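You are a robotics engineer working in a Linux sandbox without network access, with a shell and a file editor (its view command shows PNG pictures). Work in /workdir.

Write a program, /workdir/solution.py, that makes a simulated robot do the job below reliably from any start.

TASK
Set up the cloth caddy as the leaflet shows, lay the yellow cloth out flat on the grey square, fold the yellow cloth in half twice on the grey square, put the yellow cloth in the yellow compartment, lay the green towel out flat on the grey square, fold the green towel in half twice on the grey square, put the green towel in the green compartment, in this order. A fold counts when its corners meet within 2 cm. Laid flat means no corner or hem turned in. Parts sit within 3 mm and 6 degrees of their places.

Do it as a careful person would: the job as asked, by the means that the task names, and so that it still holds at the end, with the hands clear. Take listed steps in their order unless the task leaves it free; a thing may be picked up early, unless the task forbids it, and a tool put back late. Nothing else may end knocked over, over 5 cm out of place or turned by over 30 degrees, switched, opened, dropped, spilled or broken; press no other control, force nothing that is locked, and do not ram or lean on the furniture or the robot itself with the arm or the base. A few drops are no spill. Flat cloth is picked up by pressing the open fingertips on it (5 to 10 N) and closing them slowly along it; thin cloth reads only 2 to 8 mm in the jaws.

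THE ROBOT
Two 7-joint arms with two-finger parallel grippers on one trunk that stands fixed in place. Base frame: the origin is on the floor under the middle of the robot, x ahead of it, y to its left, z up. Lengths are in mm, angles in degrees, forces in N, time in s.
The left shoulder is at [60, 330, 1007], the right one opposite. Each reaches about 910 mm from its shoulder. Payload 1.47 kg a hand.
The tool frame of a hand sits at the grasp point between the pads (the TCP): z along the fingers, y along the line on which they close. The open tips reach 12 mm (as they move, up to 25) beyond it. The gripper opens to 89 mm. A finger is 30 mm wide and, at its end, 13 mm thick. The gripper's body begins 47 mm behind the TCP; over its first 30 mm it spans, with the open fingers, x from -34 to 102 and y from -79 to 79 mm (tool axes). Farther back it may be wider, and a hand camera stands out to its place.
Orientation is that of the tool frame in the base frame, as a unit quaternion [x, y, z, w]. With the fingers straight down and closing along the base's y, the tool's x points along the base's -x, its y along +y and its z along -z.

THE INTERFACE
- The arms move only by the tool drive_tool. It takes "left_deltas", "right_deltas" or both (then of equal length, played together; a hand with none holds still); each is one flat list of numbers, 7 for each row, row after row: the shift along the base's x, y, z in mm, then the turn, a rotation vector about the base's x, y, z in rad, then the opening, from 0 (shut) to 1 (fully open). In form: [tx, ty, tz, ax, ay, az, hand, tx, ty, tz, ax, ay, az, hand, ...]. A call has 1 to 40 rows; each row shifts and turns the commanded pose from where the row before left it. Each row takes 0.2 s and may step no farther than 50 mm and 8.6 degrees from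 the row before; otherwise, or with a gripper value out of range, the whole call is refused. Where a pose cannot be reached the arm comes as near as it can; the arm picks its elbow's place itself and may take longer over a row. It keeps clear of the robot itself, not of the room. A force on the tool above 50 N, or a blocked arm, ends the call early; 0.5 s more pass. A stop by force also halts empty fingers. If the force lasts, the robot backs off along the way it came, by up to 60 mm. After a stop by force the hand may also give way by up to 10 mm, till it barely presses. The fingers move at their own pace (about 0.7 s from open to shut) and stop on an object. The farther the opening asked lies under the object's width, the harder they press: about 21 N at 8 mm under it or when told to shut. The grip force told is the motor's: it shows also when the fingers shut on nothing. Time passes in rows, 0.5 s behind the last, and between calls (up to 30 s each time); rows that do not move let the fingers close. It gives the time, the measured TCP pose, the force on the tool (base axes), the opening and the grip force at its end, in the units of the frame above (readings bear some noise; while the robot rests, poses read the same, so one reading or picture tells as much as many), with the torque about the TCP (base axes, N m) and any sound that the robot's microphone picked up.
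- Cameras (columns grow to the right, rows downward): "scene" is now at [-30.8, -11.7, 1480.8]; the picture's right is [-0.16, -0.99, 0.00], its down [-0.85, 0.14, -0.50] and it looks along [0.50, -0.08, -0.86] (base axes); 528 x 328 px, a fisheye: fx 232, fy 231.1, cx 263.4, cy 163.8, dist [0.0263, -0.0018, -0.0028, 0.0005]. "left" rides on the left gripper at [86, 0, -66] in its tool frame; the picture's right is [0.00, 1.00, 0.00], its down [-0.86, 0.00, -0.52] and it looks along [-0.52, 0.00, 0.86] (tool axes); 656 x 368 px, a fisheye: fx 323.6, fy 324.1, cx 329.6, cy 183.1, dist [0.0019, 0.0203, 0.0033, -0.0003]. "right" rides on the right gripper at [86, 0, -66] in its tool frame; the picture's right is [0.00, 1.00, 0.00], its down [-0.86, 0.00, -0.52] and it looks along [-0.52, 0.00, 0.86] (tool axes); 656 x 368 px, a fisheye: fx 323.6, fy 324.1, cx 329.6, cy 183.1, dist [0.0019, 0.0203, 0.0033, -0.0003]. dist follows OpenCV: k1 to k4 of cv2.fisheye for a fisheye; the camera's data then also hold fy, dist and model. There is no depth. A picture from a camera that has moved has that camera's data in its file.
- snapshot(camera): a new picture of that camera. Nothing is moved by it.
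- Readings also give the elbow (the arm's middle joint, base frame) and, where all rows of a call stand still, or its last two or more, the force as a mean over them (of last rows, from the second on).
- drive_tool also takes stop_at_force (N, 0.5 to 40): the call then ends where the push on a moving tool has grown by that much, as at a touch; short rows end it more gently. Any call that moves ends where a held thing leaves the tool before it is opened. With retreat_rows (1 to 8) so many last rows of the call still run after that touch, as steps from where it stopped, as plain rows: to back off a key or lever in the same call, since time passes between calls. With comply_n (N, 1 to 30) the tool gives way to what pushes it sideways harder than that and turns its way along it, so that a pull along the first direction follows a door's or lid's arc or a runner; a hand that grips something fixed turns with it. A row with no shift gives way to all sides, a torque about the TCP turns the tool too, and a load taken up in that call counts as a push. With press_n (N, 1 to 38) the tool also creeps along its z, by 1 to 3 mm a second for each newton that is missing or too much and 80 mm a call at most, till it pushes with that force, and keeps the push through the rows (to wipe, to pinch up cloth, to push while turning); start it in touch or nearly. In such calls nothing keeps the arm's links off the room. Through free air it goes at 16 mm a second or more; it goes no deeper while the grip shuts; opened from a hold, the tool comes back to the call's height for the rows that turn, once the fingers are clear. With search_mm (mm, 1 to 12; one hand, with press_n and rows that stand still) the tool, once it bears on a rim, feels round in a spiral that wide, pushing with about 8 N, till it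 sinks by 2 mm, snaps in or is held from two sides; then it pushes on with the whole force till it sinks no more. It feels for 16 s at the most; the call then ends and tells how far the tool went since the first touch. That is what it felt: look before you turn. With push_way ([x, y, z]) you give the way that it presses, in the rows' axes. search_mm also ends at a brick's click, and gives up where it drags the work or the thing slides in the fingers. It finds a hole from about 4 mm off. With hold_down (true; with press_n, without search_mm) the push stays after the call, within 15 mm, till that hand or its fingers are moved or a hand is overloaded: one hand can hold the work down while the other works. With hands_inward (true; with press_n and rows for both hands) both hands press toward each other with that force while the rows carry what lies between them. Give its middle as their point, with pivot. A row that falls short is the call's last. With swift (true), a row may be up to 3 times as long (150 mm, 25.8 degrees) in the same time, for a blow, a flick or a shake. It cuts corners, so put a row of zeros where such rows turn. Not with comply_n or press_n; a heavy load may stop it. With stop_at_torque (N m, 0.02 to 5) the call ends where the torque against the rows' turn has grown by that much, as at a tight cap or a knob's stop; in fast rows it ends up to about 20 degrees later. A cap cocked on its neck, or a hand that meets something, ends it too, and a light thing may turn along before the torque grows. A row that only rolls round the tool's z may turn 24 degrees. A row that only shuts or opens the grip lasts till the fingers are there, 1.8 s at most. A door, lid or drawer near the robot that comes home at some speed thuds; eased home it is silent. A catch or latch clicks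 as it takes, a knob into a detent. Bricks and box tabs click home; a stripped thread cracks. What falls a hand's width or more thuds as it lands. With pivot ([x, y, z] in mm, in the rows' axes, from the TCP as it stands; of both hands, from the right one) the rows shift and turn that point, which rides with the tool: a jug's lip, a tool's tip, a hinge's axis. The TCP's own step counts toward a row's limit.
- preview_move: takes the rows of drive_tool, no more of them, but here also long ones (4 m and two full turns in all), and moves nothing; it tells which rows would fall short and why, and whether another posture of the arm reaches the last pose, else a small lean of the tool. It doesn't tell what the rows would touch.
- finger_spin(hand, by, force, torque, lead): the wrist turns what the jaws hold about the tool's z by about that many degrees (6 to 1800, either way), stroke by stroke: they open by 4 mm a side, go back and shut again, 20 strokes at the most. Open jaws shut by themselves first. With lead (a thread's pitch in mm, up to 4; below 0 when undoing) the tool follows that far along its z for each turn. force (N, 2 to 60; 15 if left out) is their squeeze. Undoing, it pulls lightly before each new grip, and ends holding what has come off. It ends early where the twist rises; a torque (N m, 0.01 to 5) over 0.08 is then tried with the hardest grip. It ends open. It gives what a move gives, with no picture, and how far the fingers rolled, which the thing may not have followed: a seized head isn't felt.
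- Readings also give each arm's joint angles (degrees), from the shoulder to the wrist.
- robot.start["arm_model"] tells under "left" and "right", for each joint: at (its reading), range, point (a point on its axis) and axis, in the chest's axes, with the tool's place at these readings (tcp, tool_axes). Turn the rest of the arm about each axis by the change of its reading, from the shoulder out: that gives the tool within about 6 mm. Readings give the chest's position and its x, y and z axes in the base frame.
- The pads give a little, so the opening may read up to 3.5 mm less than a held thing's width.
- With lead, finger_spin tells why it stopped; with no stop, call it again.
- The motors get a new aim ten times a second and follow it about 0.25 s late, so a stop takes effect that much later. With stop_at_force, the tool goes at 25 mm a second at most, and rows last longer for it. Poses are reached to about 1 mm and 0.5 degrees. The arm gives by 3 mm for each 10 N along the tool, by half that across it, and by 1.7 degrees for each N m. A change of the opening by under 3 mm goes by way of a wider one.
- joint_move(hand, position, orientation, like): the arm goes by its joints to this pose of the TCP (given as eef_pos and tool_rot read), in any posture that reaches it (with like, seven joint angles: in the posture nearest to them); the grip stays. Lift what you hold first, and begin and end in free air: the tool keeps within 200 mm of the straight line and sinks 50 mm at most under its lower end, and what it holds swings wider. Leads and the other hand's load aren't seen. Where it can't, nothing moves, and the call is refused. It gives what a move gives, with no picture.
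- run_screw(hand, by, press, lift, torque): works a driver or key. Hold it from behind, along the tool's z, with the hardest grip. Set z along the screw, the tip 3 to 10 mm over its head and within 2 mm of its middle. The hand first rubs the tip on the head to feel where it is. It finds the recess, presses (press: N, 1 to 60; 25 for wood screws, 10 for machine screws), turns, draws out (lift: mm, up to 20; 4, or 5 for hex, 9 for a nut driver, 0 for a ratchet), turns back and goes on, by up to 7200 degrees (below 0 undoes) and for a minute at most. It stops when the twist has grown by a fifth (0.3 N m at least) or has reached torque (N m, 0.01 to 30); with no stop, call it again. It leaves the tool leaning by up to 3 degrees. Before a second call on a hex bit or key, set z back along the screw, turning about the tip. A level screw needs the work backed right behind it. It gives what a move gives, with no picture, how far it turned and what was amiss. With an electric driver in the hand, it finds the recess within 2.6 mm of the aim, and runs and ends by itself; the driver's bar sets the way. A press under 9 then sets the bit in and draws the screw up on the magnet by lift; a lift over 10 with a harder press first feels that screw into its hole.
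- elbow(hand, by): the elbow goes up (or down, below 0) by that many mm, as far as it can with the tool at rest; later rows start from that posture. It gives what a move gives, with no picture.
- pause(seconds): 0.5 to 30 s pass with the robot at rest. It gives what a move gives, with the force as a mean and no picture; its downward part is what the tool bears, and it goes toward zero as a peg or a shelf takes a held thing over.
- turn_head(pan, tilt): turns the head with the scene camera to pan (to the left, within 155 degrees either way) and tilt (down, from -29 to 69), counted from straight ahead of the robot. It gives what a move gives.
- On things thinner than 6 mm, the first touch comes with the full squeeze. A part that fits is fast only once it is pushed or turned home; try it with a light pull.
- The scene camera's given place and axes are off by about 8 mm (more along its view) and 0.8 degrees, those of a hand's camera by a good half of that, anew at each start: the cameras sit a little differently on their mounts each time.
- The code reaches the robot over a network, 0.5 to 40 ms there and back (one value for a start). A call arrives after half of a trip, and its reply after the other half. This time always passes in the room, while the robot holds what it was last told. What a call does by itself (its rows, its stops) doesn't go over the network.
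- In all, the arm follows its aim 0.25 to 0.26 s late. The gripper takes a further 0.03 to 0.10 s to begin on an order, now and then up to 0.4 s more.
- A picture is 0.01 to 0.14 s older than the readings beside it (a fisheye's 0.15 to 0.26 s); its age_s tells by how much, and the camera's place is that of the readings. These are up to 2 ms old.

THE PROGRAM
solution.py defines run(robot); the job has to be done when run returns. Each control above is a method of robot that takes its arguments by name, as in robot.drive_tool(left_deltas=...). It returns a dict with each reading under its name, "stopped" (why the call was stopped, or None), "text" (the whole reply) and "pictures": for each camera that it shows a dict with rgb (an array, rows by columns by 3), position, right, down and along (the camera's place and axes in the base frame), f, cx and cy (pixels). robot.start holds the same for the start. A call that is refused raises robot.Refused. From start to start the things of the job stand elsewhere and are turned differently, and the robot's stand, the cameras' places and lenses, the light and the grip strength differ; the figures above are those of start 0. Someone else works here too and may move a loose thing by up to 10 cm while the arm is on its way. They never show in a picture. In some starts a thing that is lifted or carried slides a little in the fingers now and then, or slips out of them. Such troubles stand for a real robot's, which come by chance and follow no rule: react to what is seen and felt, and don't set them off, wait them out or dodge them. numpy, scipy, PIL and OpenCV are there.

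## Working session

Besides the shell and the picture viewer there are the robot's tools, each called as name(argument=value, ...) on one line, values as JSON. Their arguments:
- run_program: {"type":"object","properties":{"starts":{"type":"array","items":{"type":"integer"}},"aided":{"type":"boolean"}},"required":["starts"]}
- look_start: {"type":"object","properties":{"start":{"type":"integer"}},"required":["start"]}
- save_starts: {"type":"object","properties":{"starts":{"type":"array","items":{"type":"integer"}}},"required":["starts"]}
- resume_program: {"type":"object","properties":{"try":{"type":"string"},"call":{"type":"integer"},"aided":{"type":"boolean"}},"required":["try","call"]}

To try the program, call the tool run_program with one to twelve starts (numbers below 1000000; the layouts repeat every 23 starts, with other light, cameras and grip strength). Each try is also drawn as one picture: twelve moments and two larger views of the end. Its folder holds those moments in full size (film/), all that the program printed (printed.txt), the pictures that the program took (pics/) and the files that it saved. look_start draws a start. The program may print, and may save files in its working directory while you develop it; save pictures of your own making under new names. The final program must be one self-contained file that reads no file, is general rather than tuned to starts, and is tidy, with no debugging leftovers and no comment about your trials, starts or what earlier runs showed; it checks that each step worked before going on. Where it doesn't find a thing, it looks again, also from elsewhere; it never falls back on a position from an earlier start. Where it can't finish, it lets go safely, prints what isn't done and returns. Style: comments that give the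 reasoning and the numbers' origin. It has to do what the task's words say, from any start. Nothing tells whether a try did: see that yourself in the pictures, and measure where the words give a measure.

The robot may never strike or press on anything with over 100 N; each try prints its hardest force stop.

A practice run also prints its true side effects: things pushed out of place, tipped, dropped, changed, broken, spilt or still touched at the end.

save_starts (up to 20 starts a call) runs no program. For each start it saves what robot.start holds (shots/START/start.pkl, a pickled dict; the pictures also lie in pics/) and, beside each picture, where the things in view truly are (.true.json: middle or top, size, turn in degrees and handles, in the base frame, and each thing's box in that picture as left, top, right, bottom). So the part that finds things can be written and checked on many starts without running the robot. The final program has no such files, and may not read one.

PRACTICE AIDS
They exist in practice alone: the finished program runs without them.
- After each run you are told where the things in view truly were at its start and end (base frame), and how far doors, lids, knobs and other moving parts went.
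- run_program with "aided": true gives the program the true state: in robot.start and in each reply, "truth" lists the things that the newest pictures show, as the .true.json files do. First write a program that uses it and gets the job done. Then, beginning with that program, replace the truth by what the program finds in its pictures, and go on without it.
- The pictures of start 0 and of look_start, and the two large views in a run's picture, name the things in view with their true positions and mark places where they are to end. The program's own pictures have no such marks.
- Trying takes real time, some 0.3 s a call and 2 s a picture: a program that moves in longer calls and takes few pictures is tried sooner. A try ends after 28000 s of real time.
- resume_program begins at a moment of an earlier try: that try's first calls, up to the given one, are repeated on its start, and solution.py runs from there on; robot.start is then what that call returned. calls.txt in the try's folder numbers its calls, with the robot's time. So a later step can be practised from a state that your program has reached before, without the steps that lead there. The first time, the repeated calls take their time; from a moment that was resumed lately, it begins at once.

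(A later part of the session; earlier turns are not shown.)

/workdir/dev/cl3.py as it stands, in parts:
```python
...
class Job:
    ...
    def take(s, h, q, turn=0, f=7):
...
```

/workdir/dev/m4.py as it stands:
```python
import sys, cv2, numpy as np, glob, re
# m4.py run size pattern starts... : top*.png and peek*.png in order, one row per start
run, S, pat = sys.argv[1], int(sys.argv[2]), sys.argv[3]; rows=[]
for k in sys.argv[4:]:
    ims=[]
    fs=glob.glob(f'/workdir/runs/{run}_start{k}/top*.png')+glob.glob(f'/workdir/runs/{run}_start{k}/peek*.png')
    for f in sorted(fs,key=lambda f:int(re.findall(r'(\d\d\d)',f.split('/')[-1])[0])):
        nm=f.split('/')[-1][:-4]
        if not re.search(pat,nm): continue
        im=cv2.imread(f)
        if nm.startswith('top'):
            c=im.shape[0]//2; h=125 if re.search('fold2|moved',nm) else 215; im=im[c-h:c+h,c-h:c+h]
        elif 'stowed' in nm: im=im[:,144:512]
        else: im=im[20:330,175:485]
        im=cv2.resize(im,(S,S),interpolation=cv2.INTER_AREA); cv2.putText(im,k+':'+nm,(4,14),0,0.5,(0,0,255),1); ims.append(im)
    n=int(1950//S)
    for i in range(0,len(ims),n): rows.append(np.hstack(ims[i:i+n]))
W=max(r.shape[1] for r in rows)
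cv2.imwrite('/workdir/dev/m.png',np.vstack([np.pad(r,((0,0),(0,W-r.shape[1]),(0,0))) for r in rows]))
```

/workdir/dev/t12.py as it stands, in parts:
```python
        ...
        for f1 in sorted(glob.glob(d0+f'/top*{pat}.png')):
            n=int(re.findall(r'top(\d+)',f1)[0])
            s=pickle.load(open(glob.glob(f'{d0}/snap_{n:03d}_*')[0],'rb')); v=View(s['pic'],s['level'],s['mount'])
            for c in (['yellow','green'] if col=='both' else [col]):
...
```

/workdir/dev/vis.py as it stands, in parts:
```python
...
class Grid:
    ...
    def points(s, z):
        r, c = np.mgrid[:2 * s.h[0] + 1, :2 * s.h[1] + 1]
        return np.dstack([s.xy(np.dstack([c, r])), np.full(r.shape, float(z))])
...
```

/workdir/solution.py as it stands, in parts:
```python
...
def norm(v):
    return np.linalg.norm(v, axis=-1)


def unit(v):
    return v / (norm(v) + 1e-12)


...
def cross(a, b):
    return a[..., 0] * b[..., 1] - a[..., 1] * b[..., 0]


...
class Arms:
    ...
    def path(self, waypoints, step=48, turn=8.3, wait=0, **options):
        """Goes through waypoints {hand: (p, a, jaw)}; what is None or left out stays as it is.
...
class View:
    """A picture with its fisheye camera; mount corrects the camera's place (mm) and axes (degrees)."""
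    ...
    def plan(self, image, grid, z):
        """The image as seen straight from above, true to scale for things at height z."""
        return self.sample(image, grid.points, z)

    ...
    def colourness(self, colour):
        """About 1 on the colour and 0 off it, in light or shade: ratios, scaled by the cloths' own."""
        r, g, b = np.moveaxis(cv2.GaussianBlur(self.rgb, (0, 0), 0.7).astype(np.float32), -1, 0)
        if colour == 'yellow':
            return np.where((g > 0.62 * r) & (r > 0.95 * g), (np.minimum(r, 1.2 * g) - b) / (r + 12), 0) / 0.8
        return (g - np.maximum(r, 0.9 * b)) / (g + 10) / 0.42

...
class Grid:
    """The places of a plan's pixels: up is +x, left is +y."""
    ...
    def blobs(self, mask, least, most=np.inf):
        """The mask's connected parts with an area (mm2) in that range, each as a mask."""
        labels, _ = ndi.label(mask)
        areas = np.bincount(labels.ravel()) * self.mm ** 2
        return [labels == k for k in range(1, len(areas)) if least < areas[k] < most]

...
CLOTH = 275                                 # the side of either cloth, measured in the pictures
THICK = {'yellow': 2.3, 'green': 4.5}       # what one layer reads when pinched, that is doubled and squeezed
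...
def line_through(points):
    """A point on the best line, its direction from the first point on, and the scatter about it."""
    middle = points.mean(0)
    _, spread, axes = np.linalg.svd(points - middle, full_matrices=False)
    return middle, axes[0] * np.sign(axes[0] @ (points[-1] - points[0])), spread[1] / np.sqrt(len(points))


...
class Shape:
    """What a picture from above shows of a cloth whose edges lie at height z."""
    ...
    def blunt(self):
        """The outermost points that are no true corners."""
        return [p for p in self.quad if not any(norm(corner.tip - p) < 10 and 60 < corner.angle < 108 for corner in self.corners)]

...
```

View /workdir/dev/t.png

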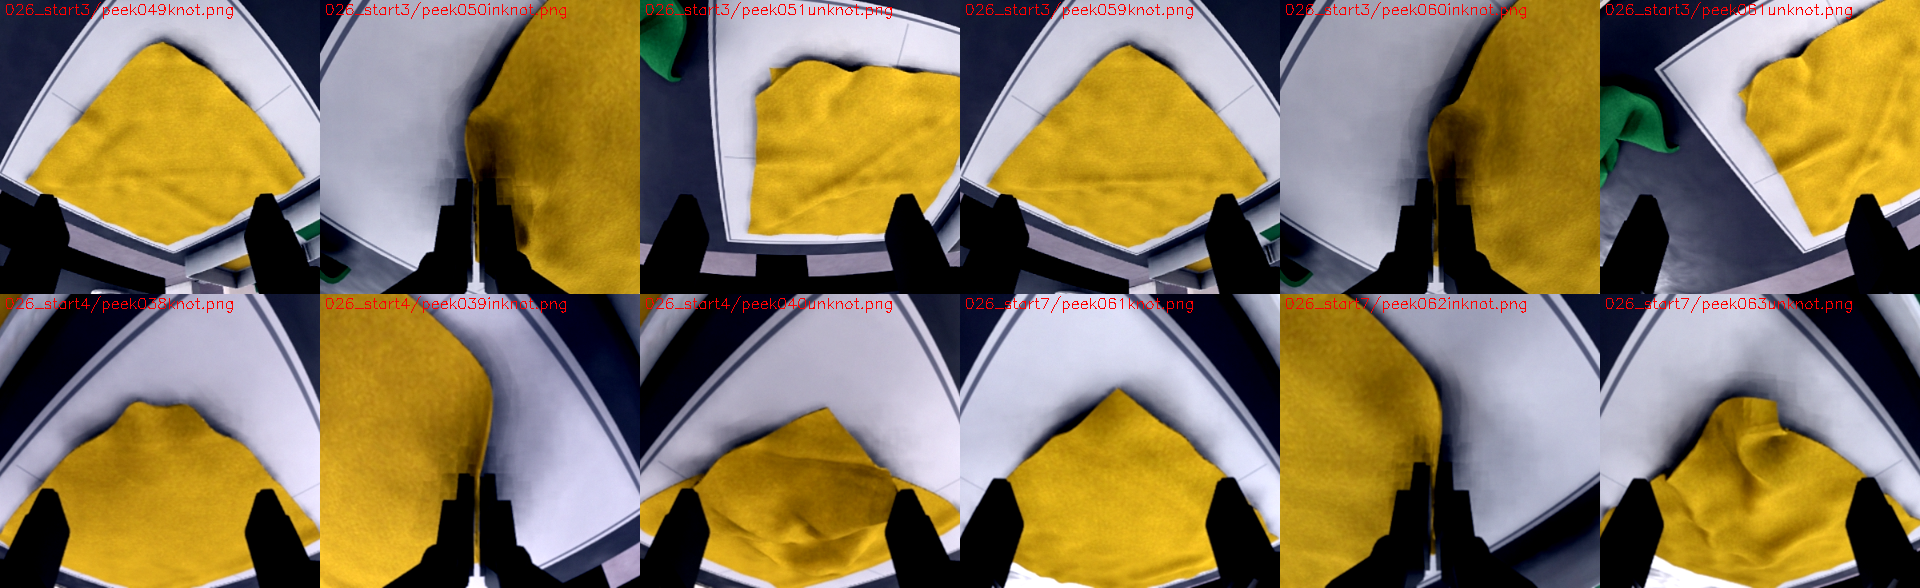

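```bash
cd /workdir; python3 dev/m4.py 025 320 'top0(1[5-9]|[2]|3[0-4])' 0 6 9; for k in 0 6 9; do grep -v -e untwist -e caddy -e mounts runs/025_start$k/log.txt | cut -c1-130 | sed -n 3,22p; echo; done
```

```text
look 016 t 78.5 cover 0.29 centre [547.2, 215.9] sides [156.7, 146.9, 111.5, 189.3] fill 1.02 seams 4019 oblong [211.9, 150.8, 154
   STOP 44 stopped in row 2 (left hand): the held thing left the tool; the commanded pose is now the measured one
  pinch left 46.0 z [26.3] [38.0] f [6.8] open [1.4] [0.0]
  pinch left 51.0 z [26.7] [37.7] f [7.2] open [2.5] [2.5]
look 019_d t 111.7 cover 0.6 centre [587.0, -3.9] sides [228.0, 173.4, 224.3, 215.3] fill 1.04 seams 2497 oblong [262.6, 230.0, 69
  pinch left 46.0 z [26.3] [37.4] f [7.0] open [3.2] [3.2]
  pinch right 46.0 z [27.8] [39.0] f [7.7] open [1.8] [1.8]
  low 245.62
  way -1 stretched 244.7 4.2 1.9
look 023_s t 162.3 cover 0.44 centre [534.6, -31.0] sides [319.4, 53.0, 341.9, 44.1] fill 2.31 seams 921 oblong [345.6, 145.9, 97.
  pinch left 46.0 z [26.4] [39.9] f [6.1] open [5.5] [3.8]
  pinch right 46.0 z [27.3] [39.0] f [6.9] open [7.5] [7.1]
  low 238.45
  way -1 stretched 227.73 3.8 6.7
look 027_s t 211.7 cover 0.38 centre [519.0, -25.4] sides [284.5, 80.0, 295.0, 39.0] fill 1.76 seams 828 oblong [298.8, 148.2, 93.
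  pinch left 46.0 z [26.3] [39.0] f [7.7] open [6.6] [4.5]
look 030_t t 243.9 cover 0.27 centre [597.5, 121.5] sides [212.1, 109.9, 247.0, 91.7] fill 0.95 seams 2316 oblong [271.5, 110.4, 1
  pinch left 46.0 z [28.8] [40.2] f [6.0] open [3.6] [3.3]
look 033_t t 269.2 cover 0.34 centre [581.3, 138.9] sides [162.5, 97.9, 170.5, 197.1] fill 1.19 seams 938 oblong [208.6, 190.1, 13
  pinch left 46.0 z [27.5] [39.1] f [7.3] open [6.4] [2.7]

look 015 t 83.2 cover 0.39 centre [552.0, 146.1] sides [169.7, 197.4, 120.0, 211.9] fill 1.0 seams 4149 oblong [237.9, 173.8, 155.
  pinch left 46.0 z [26.3] [36.7] f [6.8] open [1.0] [1.0]
   STOP 45 stopped in row 5 (left hand): the held thing left the tool; the commanded pose is now the measured one
look 018_d t 102.5 cover 0.44 centre [551.0, 142.4] sides [159.8, 182.8, 147.0, 245.3] fill 1.03 seams 4061 oblong [254.8, 162.0, 
  pinch left 46.0 z [26.0] [40.3] f [7.4] open [2.4] [2.4]
look 021_d t 125.7 cover 0.32 centre [649.5, -233.5] sides [151.2, 170.0, 69.7, 226.2] fill 1.2 seams 3618 oblong [234.6, 154.3, 2
  pinch left 46.0 z [27.4] [38.4] f [7.4] open [11.0] [10.6]
look 023_t t 150.0 cover 0.44 centre [567.1, 6.8] sides [301.7, 65.1, 284.9, 44.8] fill 2.09 seams 2298 oblong [311.9, 180.2, 107.
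  pinch left 46.0 z [26.8] [39.2] f [7.3] open [7.5] [3.9]
  pinch right 46.0 z [26.5] [39.0] f [7.4] open [5.0] [2.5]
  low 173.56
  way -1 stretched 165.13 3.5 2.5
look 026_s t 193.3 cover 0.72 centre [584.6, -127.9] sides [170.7, 249.5, 224.5, 278.8] fill 1.05 seams 645 oblong [276.4, 226.3, 
  pinch left 46.0 z [27.4] [38.6] f [6.8] open [3.8] [3.7]
  pinch right 46.0 z [27.0] [37.8] f [7.7] open [11.7] [11.7]
  way 1 stretched 205.68 3.7 11.7
look 029_s t 241.1 cover 0.63 centre [653.7, -93.8] sides [265.5, 143.2, 245.2, 218.4] fill 1.05 seams 1122 oblong [271.9, 220.9, 
  pinch left 46.0 z [26.2] [37.8] f [6.9] open [2.5] [2.5]
  pinch right 46.0 z [27.0] [39.3] f [7.5] open [2.6] [2.6]
  low 205.47

look 016 t 79.5 cover 0.37 centre [526.6, 194.3] sides [164.8, 203.8, 127.0, 197.9] fill 0.97 seams 4277 oblong [228.9, 174.5, 179
  pinch left 46.0 z [26.5] [38.2] f [7.5] open [1.7] [1.2]
look 018_d t 101.9 cover 0.56 centre [557.4, -45.5] sides [235.2, 174.2, 233.5, 157.4] fill 1.11 seams 1508 oblong [279.7, 186.3, 
  pinch left 46.0 z [27.0] [39.5] f [6.3] open [5.0] [3.1]
  pinch right 46.0 z [26.4] [38.5] f [6.8] open [2.4] [2.4]
  low 245.18
  way -1 stretched 243.31 3.1 2.4
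look 021_s t 146.2 cover 0.67 centre [539.7, -54.0] sides [251.0, 148.5, 238.6, 228.9] fill 1.13 seams 224 oblong [271.2, 255.3, 5
  pinch left 46.0 z [26.4] [36.4] f [6.5] open [4.5] [2.4]
  pinch right 46.0 z [26.6] [38.9] f [7.4] open [7.8] [2.3]
  low 184.18
  way 1 stretched 183.64 2.3 3.1
look 024_s t 186.8 cover 0.96 centre [635.9, -34.5] sides [257.5, 250.6, 268.3, 265.8] fill 1.07 seams 0 oblong [277.2, 272.5, 85.
  pinch left 46.0 z [26.6] [38.0] f [5.1] open [3.5] [2.9]
  pinch right 46.0 z [26.7] [38.2] f [6.3] open [4.8] [4.5]
  way -1 stretched 185.0 2.9 3.1
look 027_s t 229.1 cover 0.97 centre [586.7, -53.4] sides [254.4, 271.1, 257.3, 265.8] fill 1.06 seams 0 oblong [277.7, 274.4, 0.6
  pinch left 46.0 z [26.4] [37.5] f [6.9] open [3.7] [3.1]
  pinch right 46.0 z [26.5] [38.2] f [7.8] open [3.7] [3.7]
  way -1 stretched 184.68 3.1 3.5
```

View /workdir/dev/m.png

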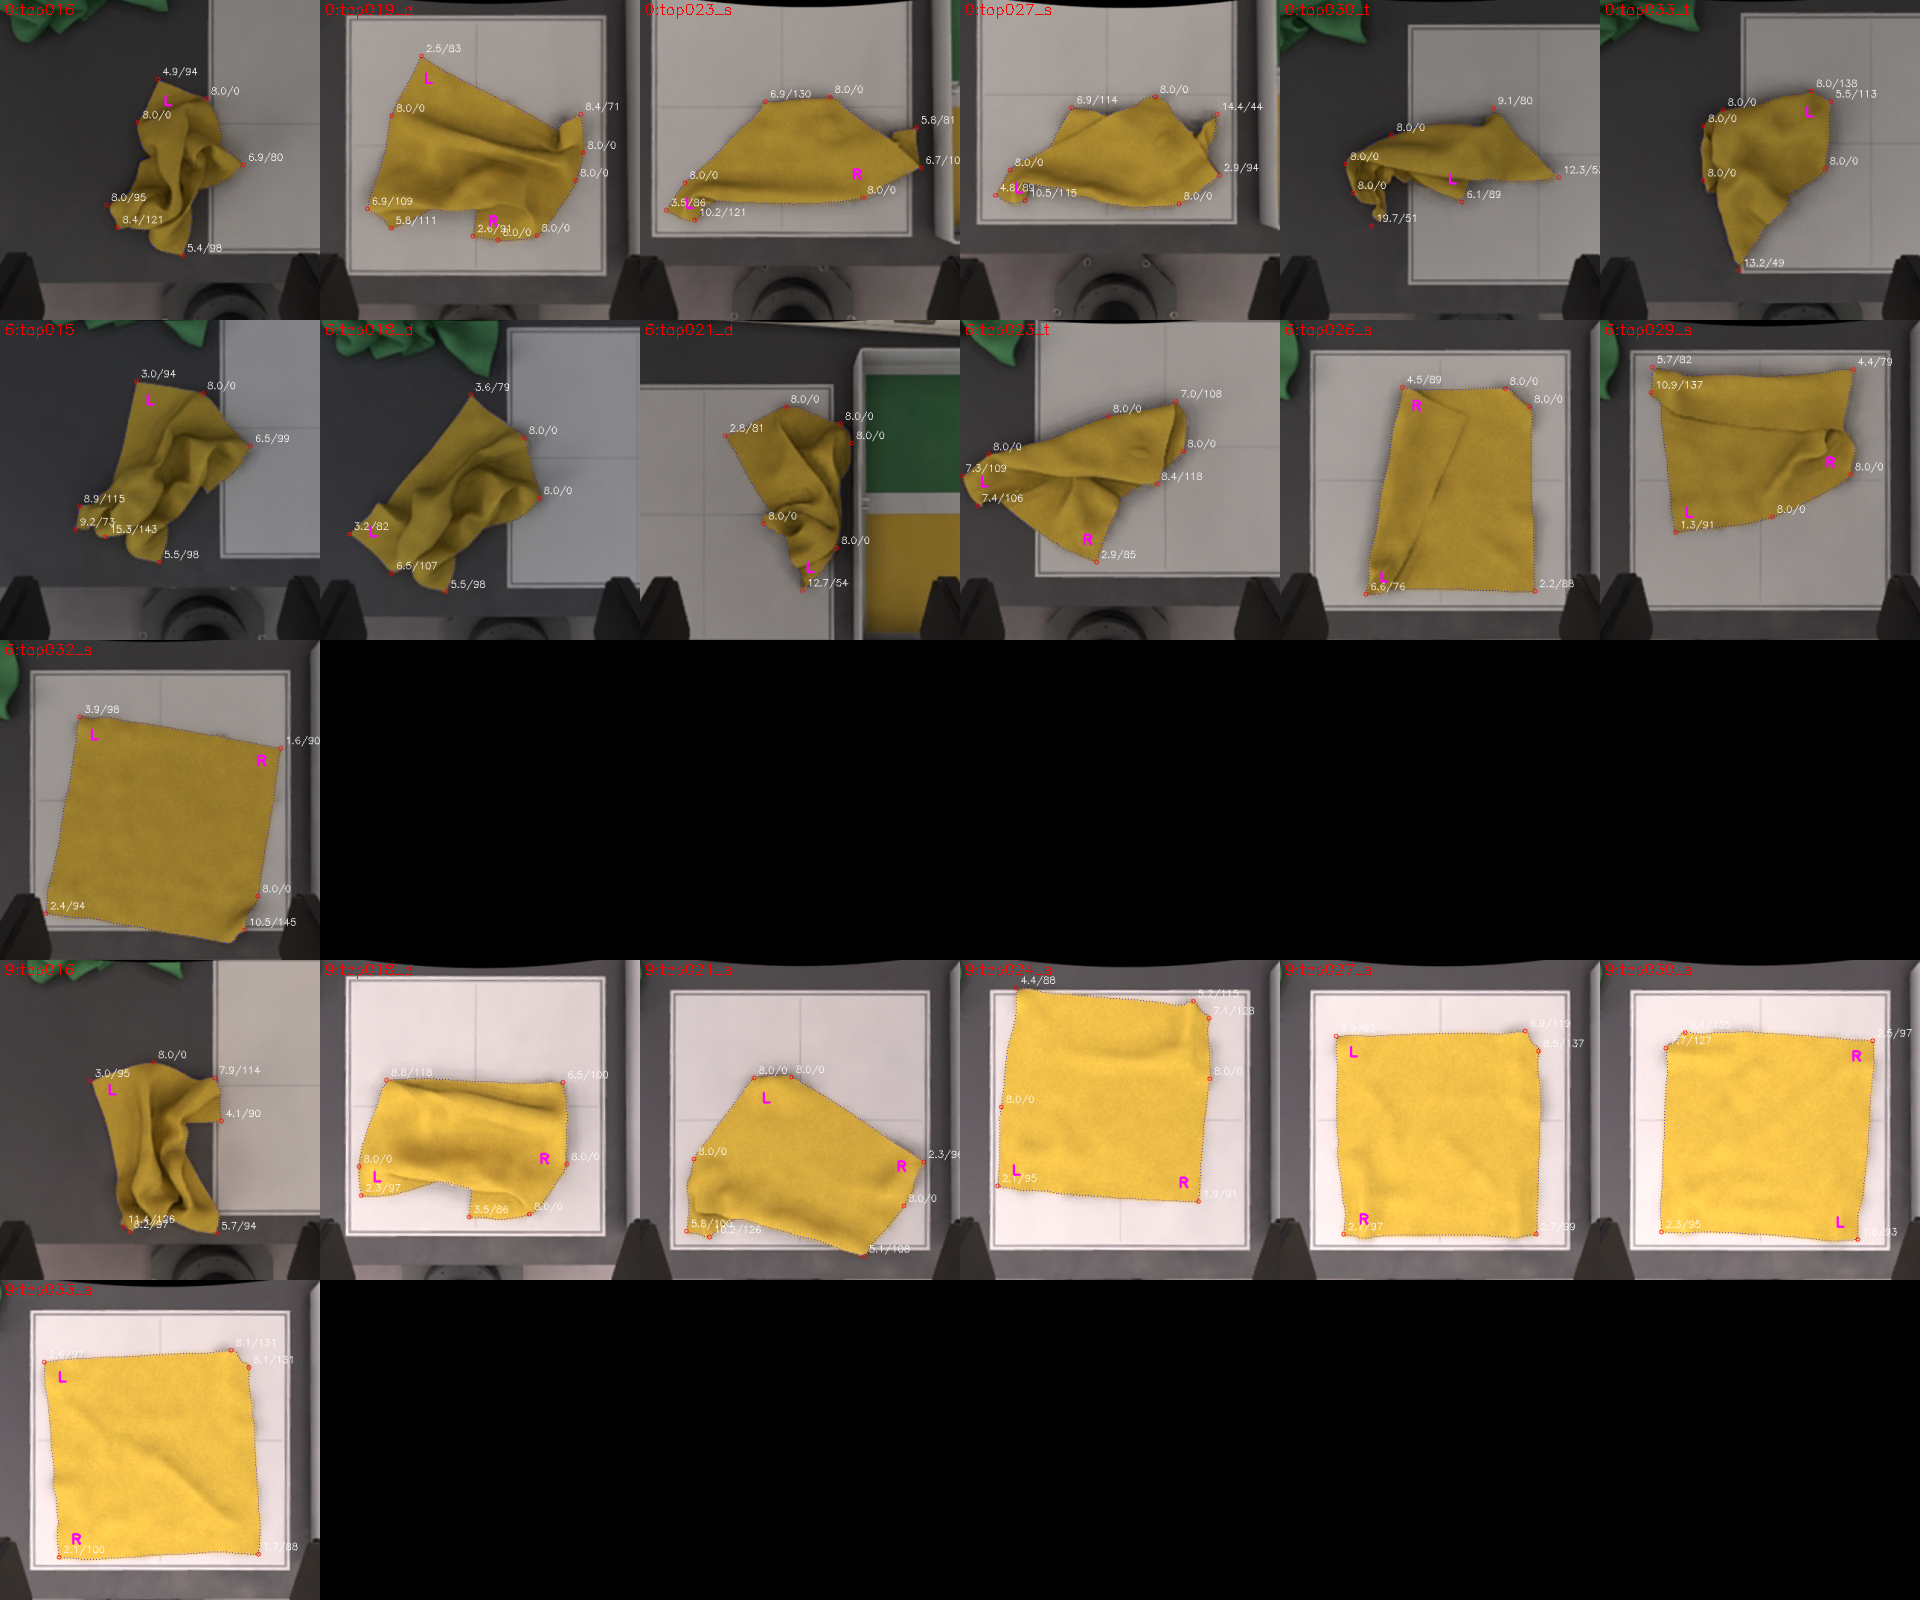

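```bash
cd /workdir; python3 dev/m4.py 025 320 'top0(3[3-9]|4[0-3])' 9; cp dev/m.png dev/t2.png; python3 dev/m4.py 026 240 'top0(1[5-9]|[234]\d)(_|$)' 2 1; python3 - <<'E'
import cv2,numpy as np
a=cv2.imread('/workdir/dev/t2.png'); b=cv2.imread('/workdir/dev/m.png'); W=max(a.shape[1],b.shape[1])
cv2.imwrite('/workdir/dev/m.png',np.vstack([np.pad(x,((0,0),(0,W-x.shape[1]),(0,0))) for x in (a,b)]))
E
grep -v -e untwist -e caddy -e mounts runs/025_start9/log.txt | cut -c1-130 | sed -n 27,46p
```

```text
look 033_s t 333.9 cover 0.97 centre [585.1, -46.0] sides [256.8, 272.8, 267.5, 262.1] fill 1.05 seams 0 oblong [279.5, 275.9, 92.
  pinch left 46.0 z [26.5] [37.2] f [6.9] open [2.3] [2.3]
  pinch right 46.0 z [26.7] [38.4] f [6.4] open [6.2] [2.4]
  way -1 stretched 184.81 2.6 2.4
look 036_s t 389.1 cover 0.97 centre [587.4, -64.3] sides [274.5, 262.5, 263.7, 252.2] fill 1.06 seams 0 oblong [278.3, 274.8, 88.
  pinch left 46.0 z [26.5] [37.4] f [7.0] open [2.8] [2.8]
  pinch right 46.0 z [26.2] [36.6] f [6.0] open [3.0] [3.0]
  way -1 stretched 184.0 2.8 3.0
look 039_s t 436.6 cover 0.95 centre [588.0, -52.3] sides [273.5, 263.5, 257.9, 264.5] fill 1.03 seams 119 oblong [278.3, 272.8, 8
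  pinch left 46.0 z [26.4] [37.2] f [6.6] open [2.5] [2.5]
  pinch right 46.0 z [26.4] [35.4] f [7.3] open [2.7] [2.7]
  way 1 stretched 184.32 2.5 2.6
look 042_s t 470.9 cover 1.0 centre [604.9, -57.0] sides [273.2, 271.7, 269.9, 272.5] fill 1.02 seams 0 oblong [277.2, 277.2, 89.3
FLAT yellow 470.9
  pinch left right 46 z [26.6, 26.3] [37.3, 38.3] f [7.5, 5.6] open [2.4, 2.8] [2.4, 2.8]
  hang 2.4 2.8
look 043fold1 t 502.7 cover 0.51 centre [600.9, -36.9] sides [128.2, 275.5, 133.9, 277.3] fill 1.06 seams 34 oblong [280.7, 139.4,
  neat [1.1, -2.7] 0.98
VARIANT {'jaw': 89} True
  pinch left right 89 z [30.3, 28.5] [40.5, 40.3] f [8.2, 9.2] open [7.7, 4.9] [5.0, 4.9]
```

View /workdir/dev/m.png

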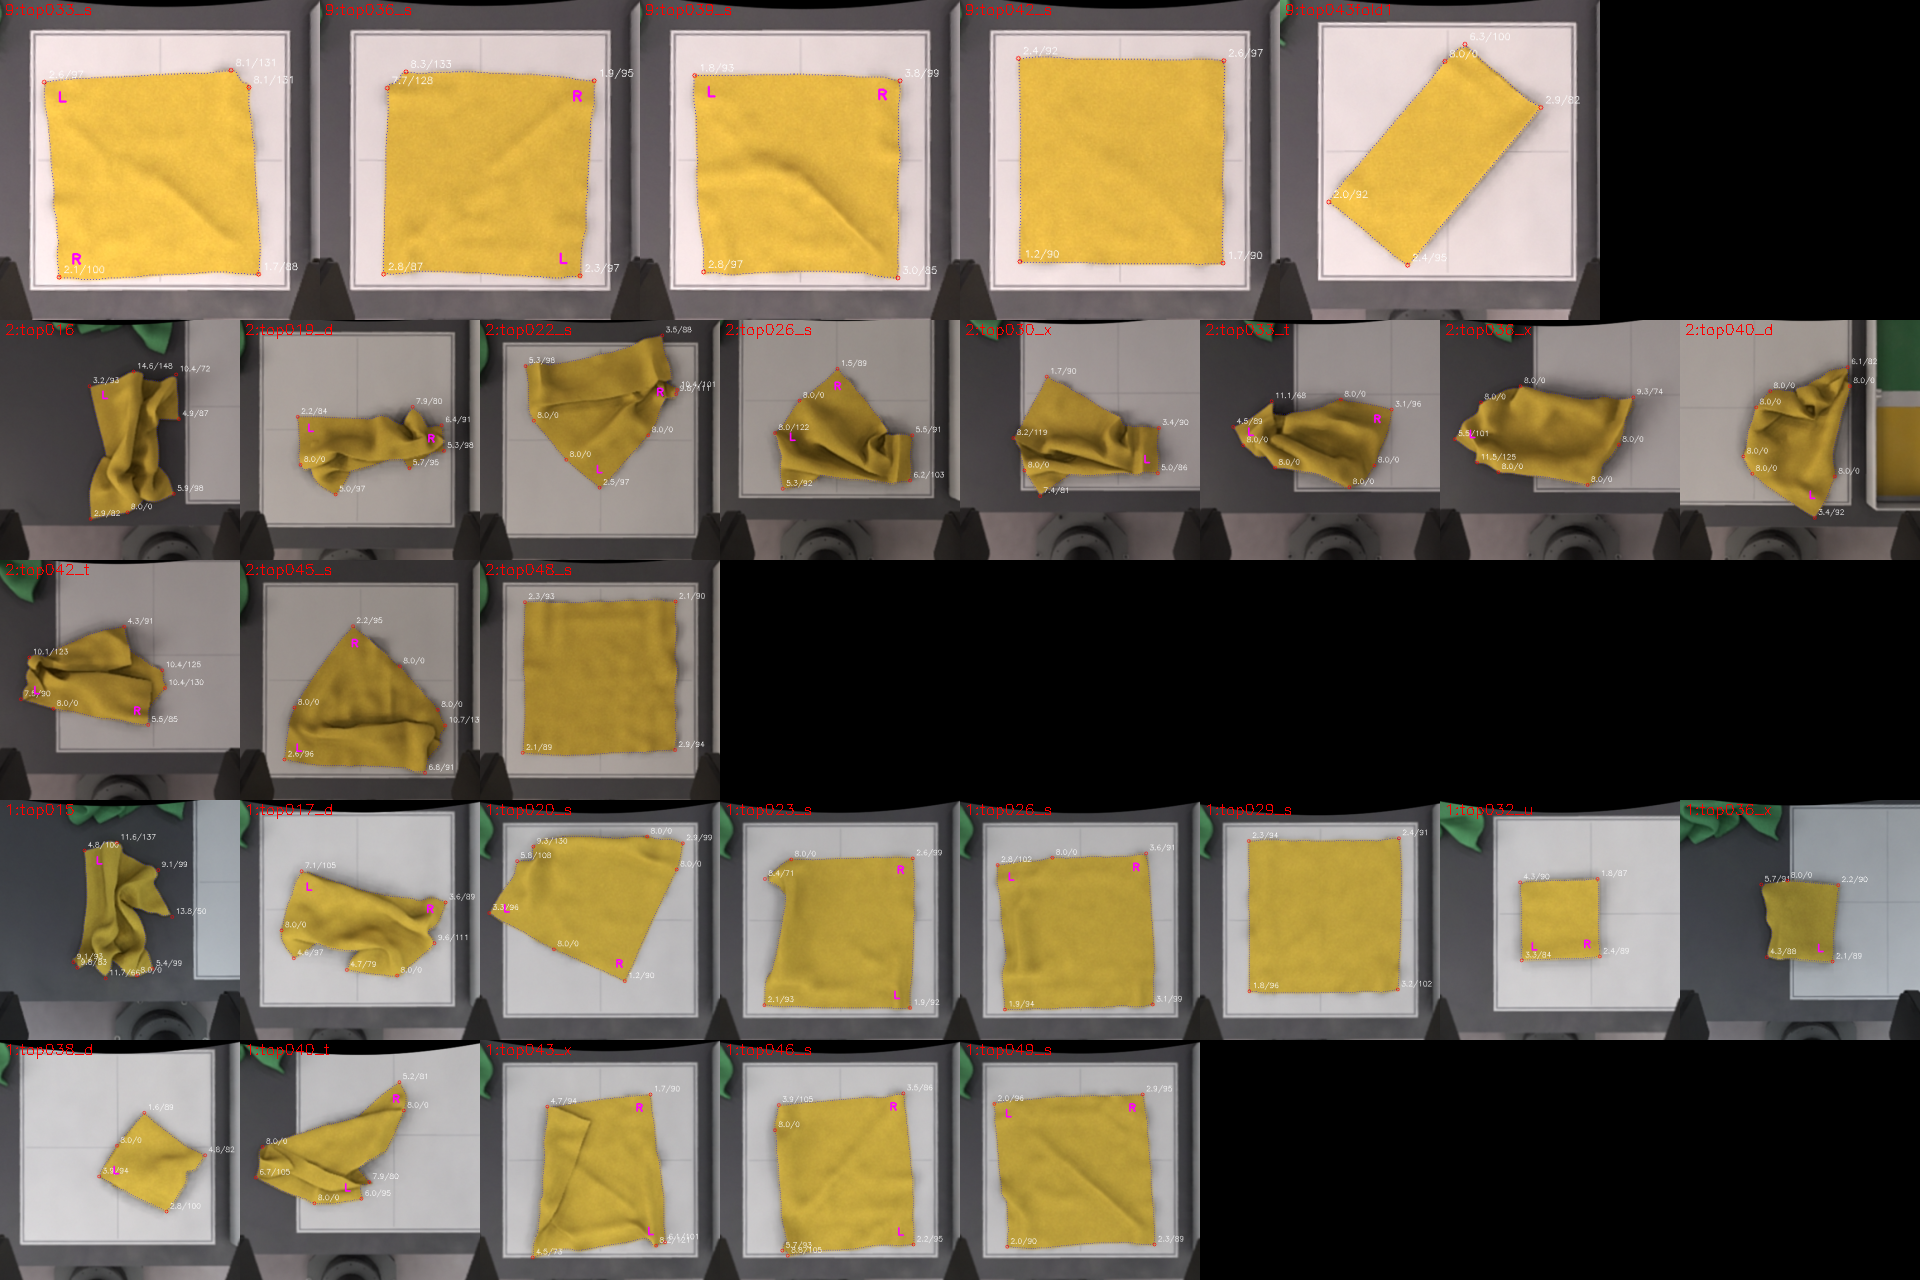

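```bash
cd /workdir; cat > dev/t13.py <<'E'
import sys,glob,pickle,cv2,re,numpy as np,os
sys.path.insert(0,'/workdir'); os.chdir('/tmp')
from solution import *
items=[]
for f1 in sorted(glob.glob('/workdir/runs/02[3-6]_start*/top*_[sxk].png')):
    d0=f1.rsplit('/',1)[0]; n=int(re.findall(r'top(\d+)',f1)[0])
    s=pickle.load(open(glob.glob(f'{d0}/snap_{n:03d}_*')[0],'rb')); v=View(s['pic'],s['level'],s['mount'])
    for c in ['yellow','green']:
        z=THICK[c]*.5; g=Grid(v.eye[:2]+(25,0),270); b=g.blobs(v.plan(v.colourness(c),g,z)>0.5,0.93*CLOTH**2)
        if not b: continue
        sh=Shape(v,g,ndi.binary_fill_holes(b[0]),z); o=sh.outline
        for p in sh.quad:
            i=np.argmin(norm(o-p))
            (a,d,_),(q,e,_)=(line_through(o.take(i+w*np.arange(35,110),0,mode='wrap')) for w in (-1,1))
            tip=a+d*cross(q-a,e)/cross(d,e); out=-unit(d+e)
            gap=-((o[norm(o-p)<60]-tip)@out).max()
            near=[k for k in sh.corners if norm(k.tip-p)<10]
            # squareness of the tip itself: area within 20 of the outermost point
            depth=(o[norm(o-p)<80]@out); pts=g.points[sh.mask]; dd=pts@out; area=(dd>depth.max()-12).sum()/144
            g2=Grid(p-20*out,45,0.6); im=v.plan(v.rgb,g2,z)[...,::-1].copy()
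            old=any(norm(p-x)<1 for x in sh.blunt())
            items.append((c,gap,area,old,im,d0[14:].replace('_start',':')+f':{n}'))
pickle.dump(items,open('/tmp/items.pkl','wb'))
E
time python3 dev/t13.py; python3 - <<'E'
import pickle,cv2,numpy as np
it=pickle.load(open('/tmp/items.pkl','rb')); print(len(it))
for c in ('yellow','green'):
    a=np.array([i[1:4] for i in it if i[0]==c],float); print(c,np.percentile(a[:,0],[5,25,50,75,90,95]).round(1),np.percentile(a[:,1],[5,25,50,75,90,95]).round(2),a[:,2].mean())
it=sorted(it,key=lambda i:-i[2])[:144:1]
ims=[]
for c,gap,area,old,im,nm in it:
    im=cv2.resize(im,(120,120)); cv2.putText(im,'%.0f %.2f %s'%(gap,area,'B' if old else ''),(2,12),0,0.42,(0,0,255),1); cv2.putText(im,nm,(2,116),0,0.38,(255,0,0),1); ims.append(im)
cv2.imwrite('/workdir/dev/t.png',np.vstack([np.hstack(ims[i:i+16]) for i in range(0,len(ims),16)]))
E
```

```text
604
yellow [-1.8  1.2  2.5  4.1  7.9 10.3] [1.27 1.36 1.44 1.56 1.93 2.81] 0.11730769230769231
green [0.  1.3 2.3 3.1 4.2 4.6] [1.29 1.34 1.39 1.49 1.54 1.55] 0.0
real	1m14.104s
user	1m8.228s
sys	0m7.568s
```

View /workdir/dev/t.png

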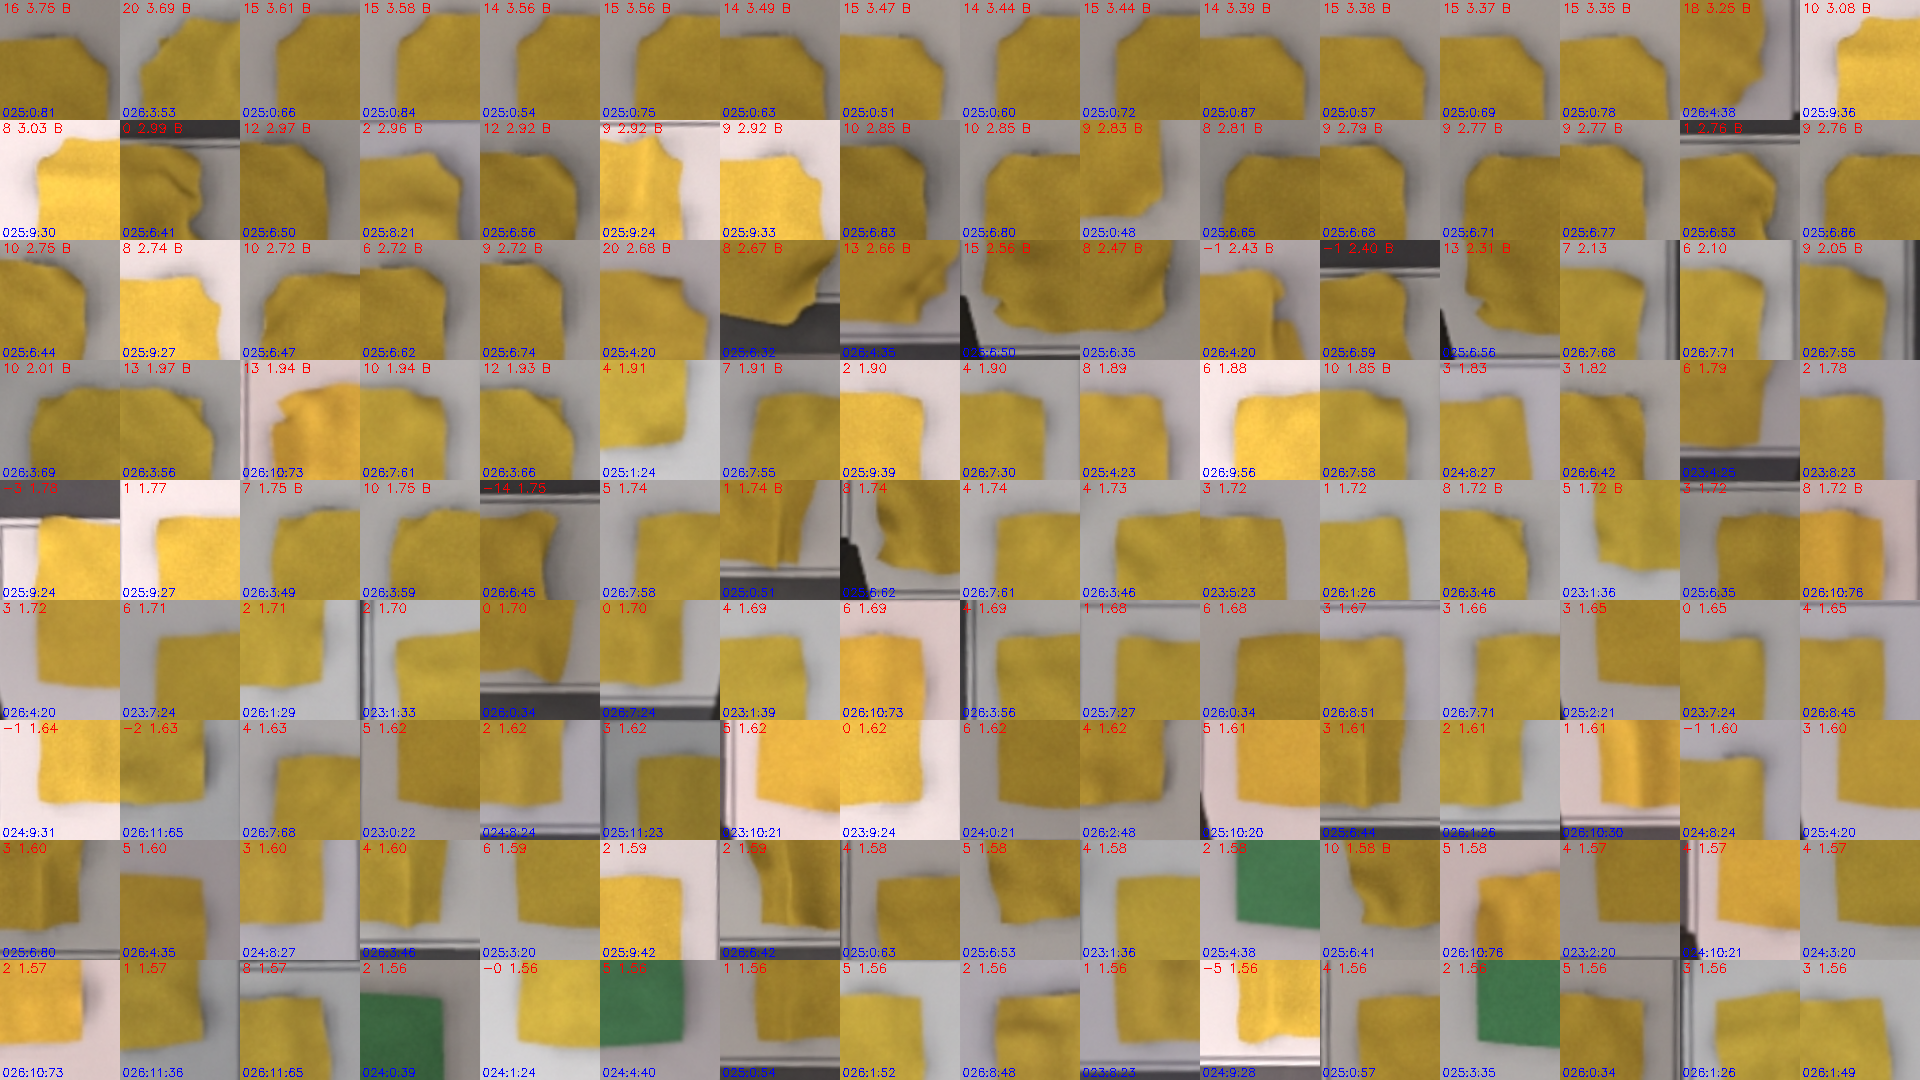

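```bash
cd /workdir; grep -h "pinch left right" runs/025_start*/log.txt runs/024_start*/log.txt | awk '{print $4,$6,$7}' | sort | awk '{a[$1]=a[$1]" "$2$3} END{for(k in a) print k,a[k]}' | cut -c1-400; sed -n 1,12p runs/025_start1/calls.txt | cut -c1-300; python3 - <<'E'
import pickle
s=pickle.load(open('/workdir/runs/025_start1/snap_028_left.pkl','rb')) if 0 else None
import glob
f=sorted(glob.glob('/workdir/runs/025_start1/snap_03*'))
for x in f[:6]:
    l=pickle.load(open(x,'rb'))['last']; print(l['right_ft_force'],l['right_wrist_torque'],l['left_ft_force'],l['left_wrist_torque'])
print(l['text'])
E
```

```text
46  [26.2,26.3] [26.2,26.4] [26.2,26.4] [26.3,26.6] [26.4,26.2] [26.4,26.3] [26.4,26.4] [26.4,26.4] [26.4,26.4] [26.4,26.4] [26.4,26.4] [26.4,26.6] [26.4,26.7] [26.5,26.3] [26.5,26.4] [26.5,26.5] [26.5,26.5] [26.5,26.6] [26.6,26.3] [26.6,26.5] [26.9,26.6] [27.1,26.5]
54  [28.1,28.0] [28.1,28.4] [28.2,28.2] [28.3,28.0] [28.3,28.2] [28.3,28.2] [28.3,28.3] [28.3,28.6] [28.4,28.3] [28.4,28.5] [28.4,28.5] [28.5,28.3] [28.5,28.3] [28.5,28.4] [28.5,28.5] [28.5,28.7] [28.6,28.2] [28.6,28.5] [28.6,28.6] [28.7,28.7] [29.1,29.8]
62  [29.3,28.5] [29.5,28.4] [29.6,28.9] [29.9,28.1] [29.9,28.6] [30.3,29.1] [32.4,31.3] [32.4,32.2] [32.5,31.9] [32.8,32.5] [33.0,32.6] [33.8,32.2]
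76  [29.4,29.1] [29.6,28.6] [30.1,28.7] [32.8,32.7] [33.1,31.9] [33.2,32.2]
82  [29.6,28.5] [29.6,28.6] [32.0,32.0] [32.5,32.0]
89  [137.5,121.4] [28.8,28.5] [29.3,28.7] [29.3,28.8] [29.6,28.6] [29.8,28.4] [30.1,28.6] [30.3,28.5] [31.0,28.5] [32.3,31.6] [32.6,31.8] [32.9,31.8] [33.3,32.7] [33.4,32.5] [35.0,33.3]
1 5.6 s drive_tool
2 5.6 s snapshot
3 9.1 s drive_tool
4 9.1 s snapshot
5 12.1 s drive_tool
6 14.4 s drive_tool
7 17.0 s drive_tool
8 18.3 s drive_tool
9 19.3 s drive_tool
10 22.0 s drive_tool
11 22.0 s snapshot
12 25.4 s drive_tool
[-0.2, -0.6, 0.2] [0.0, -0.03, 0.0] [0.0, -0.9, 0.2] [-0.01, -0.03, -0.06]
[-0.5, 1.0, 0.4] [-0.03, -0.01, -0.02] [0.1, -0.3, 0.9] [-0.03, 0.0, -0.01]
[1.0, -0.3, 0.2] [0.01, 0.0, 0.01] [-0.1, 0.8, -0.5] [0.02, 0.02, -0.04]
[-0.5, -0.5, 0.9] [0.01, 0.01, 0.03] [0.2, -0.3, -0.3] [0.01, 0.0, 0.0]
[-0.6, -0.3, -0.3] [0.0, 0.03, -0.02] [0.0, 0.0, 0.5] [-0.02, 0.0, 0.0]
[-0.5, -0.2, -0.1] [0.0, -0.03, -0.02] [0.3, -0.5, -0.1] [0.04, -0.01, 0.02]
time: 351.1
left_eef_pos: [746.6, 110.2, 853.2]
left_tool_rot: [0.967, 0.249, 0.051, -0.008]
left_ft_force: [0.3, -0.5, -0.1]
left_wrist_torque: [0.04, -0.01, 0.02]
left_opening: 54.1
left_finger_force: 0.1
left_joint angles: [15.8, 58.1, 7.0, 48.8, -10.6, 69.2, 51.5]
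left_elbow: [322.7, 248.6, 1117.0]
right_eef_pos: [429.4, -400.7, 1001.3]
right_tool_rot: [0.996, -0.087, 0.003, 0.002]
right_ft_force: [-0.5, -0.2, -0.1]
right_wrist_torque: [0.0, -0.03, -0.02]
right_opening: 88.6
right_finger_force: 0.1
right_joint angles: [8.4, -20.5, -16.9, 130.8, -6.5, 68.6, 4.8]
right_elbow: [12.9, -354.6, 1301.6]
left joints allow a turn about the tool's z of: [240.0, -130.0]
chest position: [0.1, 0.1, 1007.1]
chest axes: [[1.0, -0.0001, 0.0], [0.0001, 1.0, 0.0], [0.0, 0.0, 1.0]]
head pan, tilt: [-11.6, 45.1]
```

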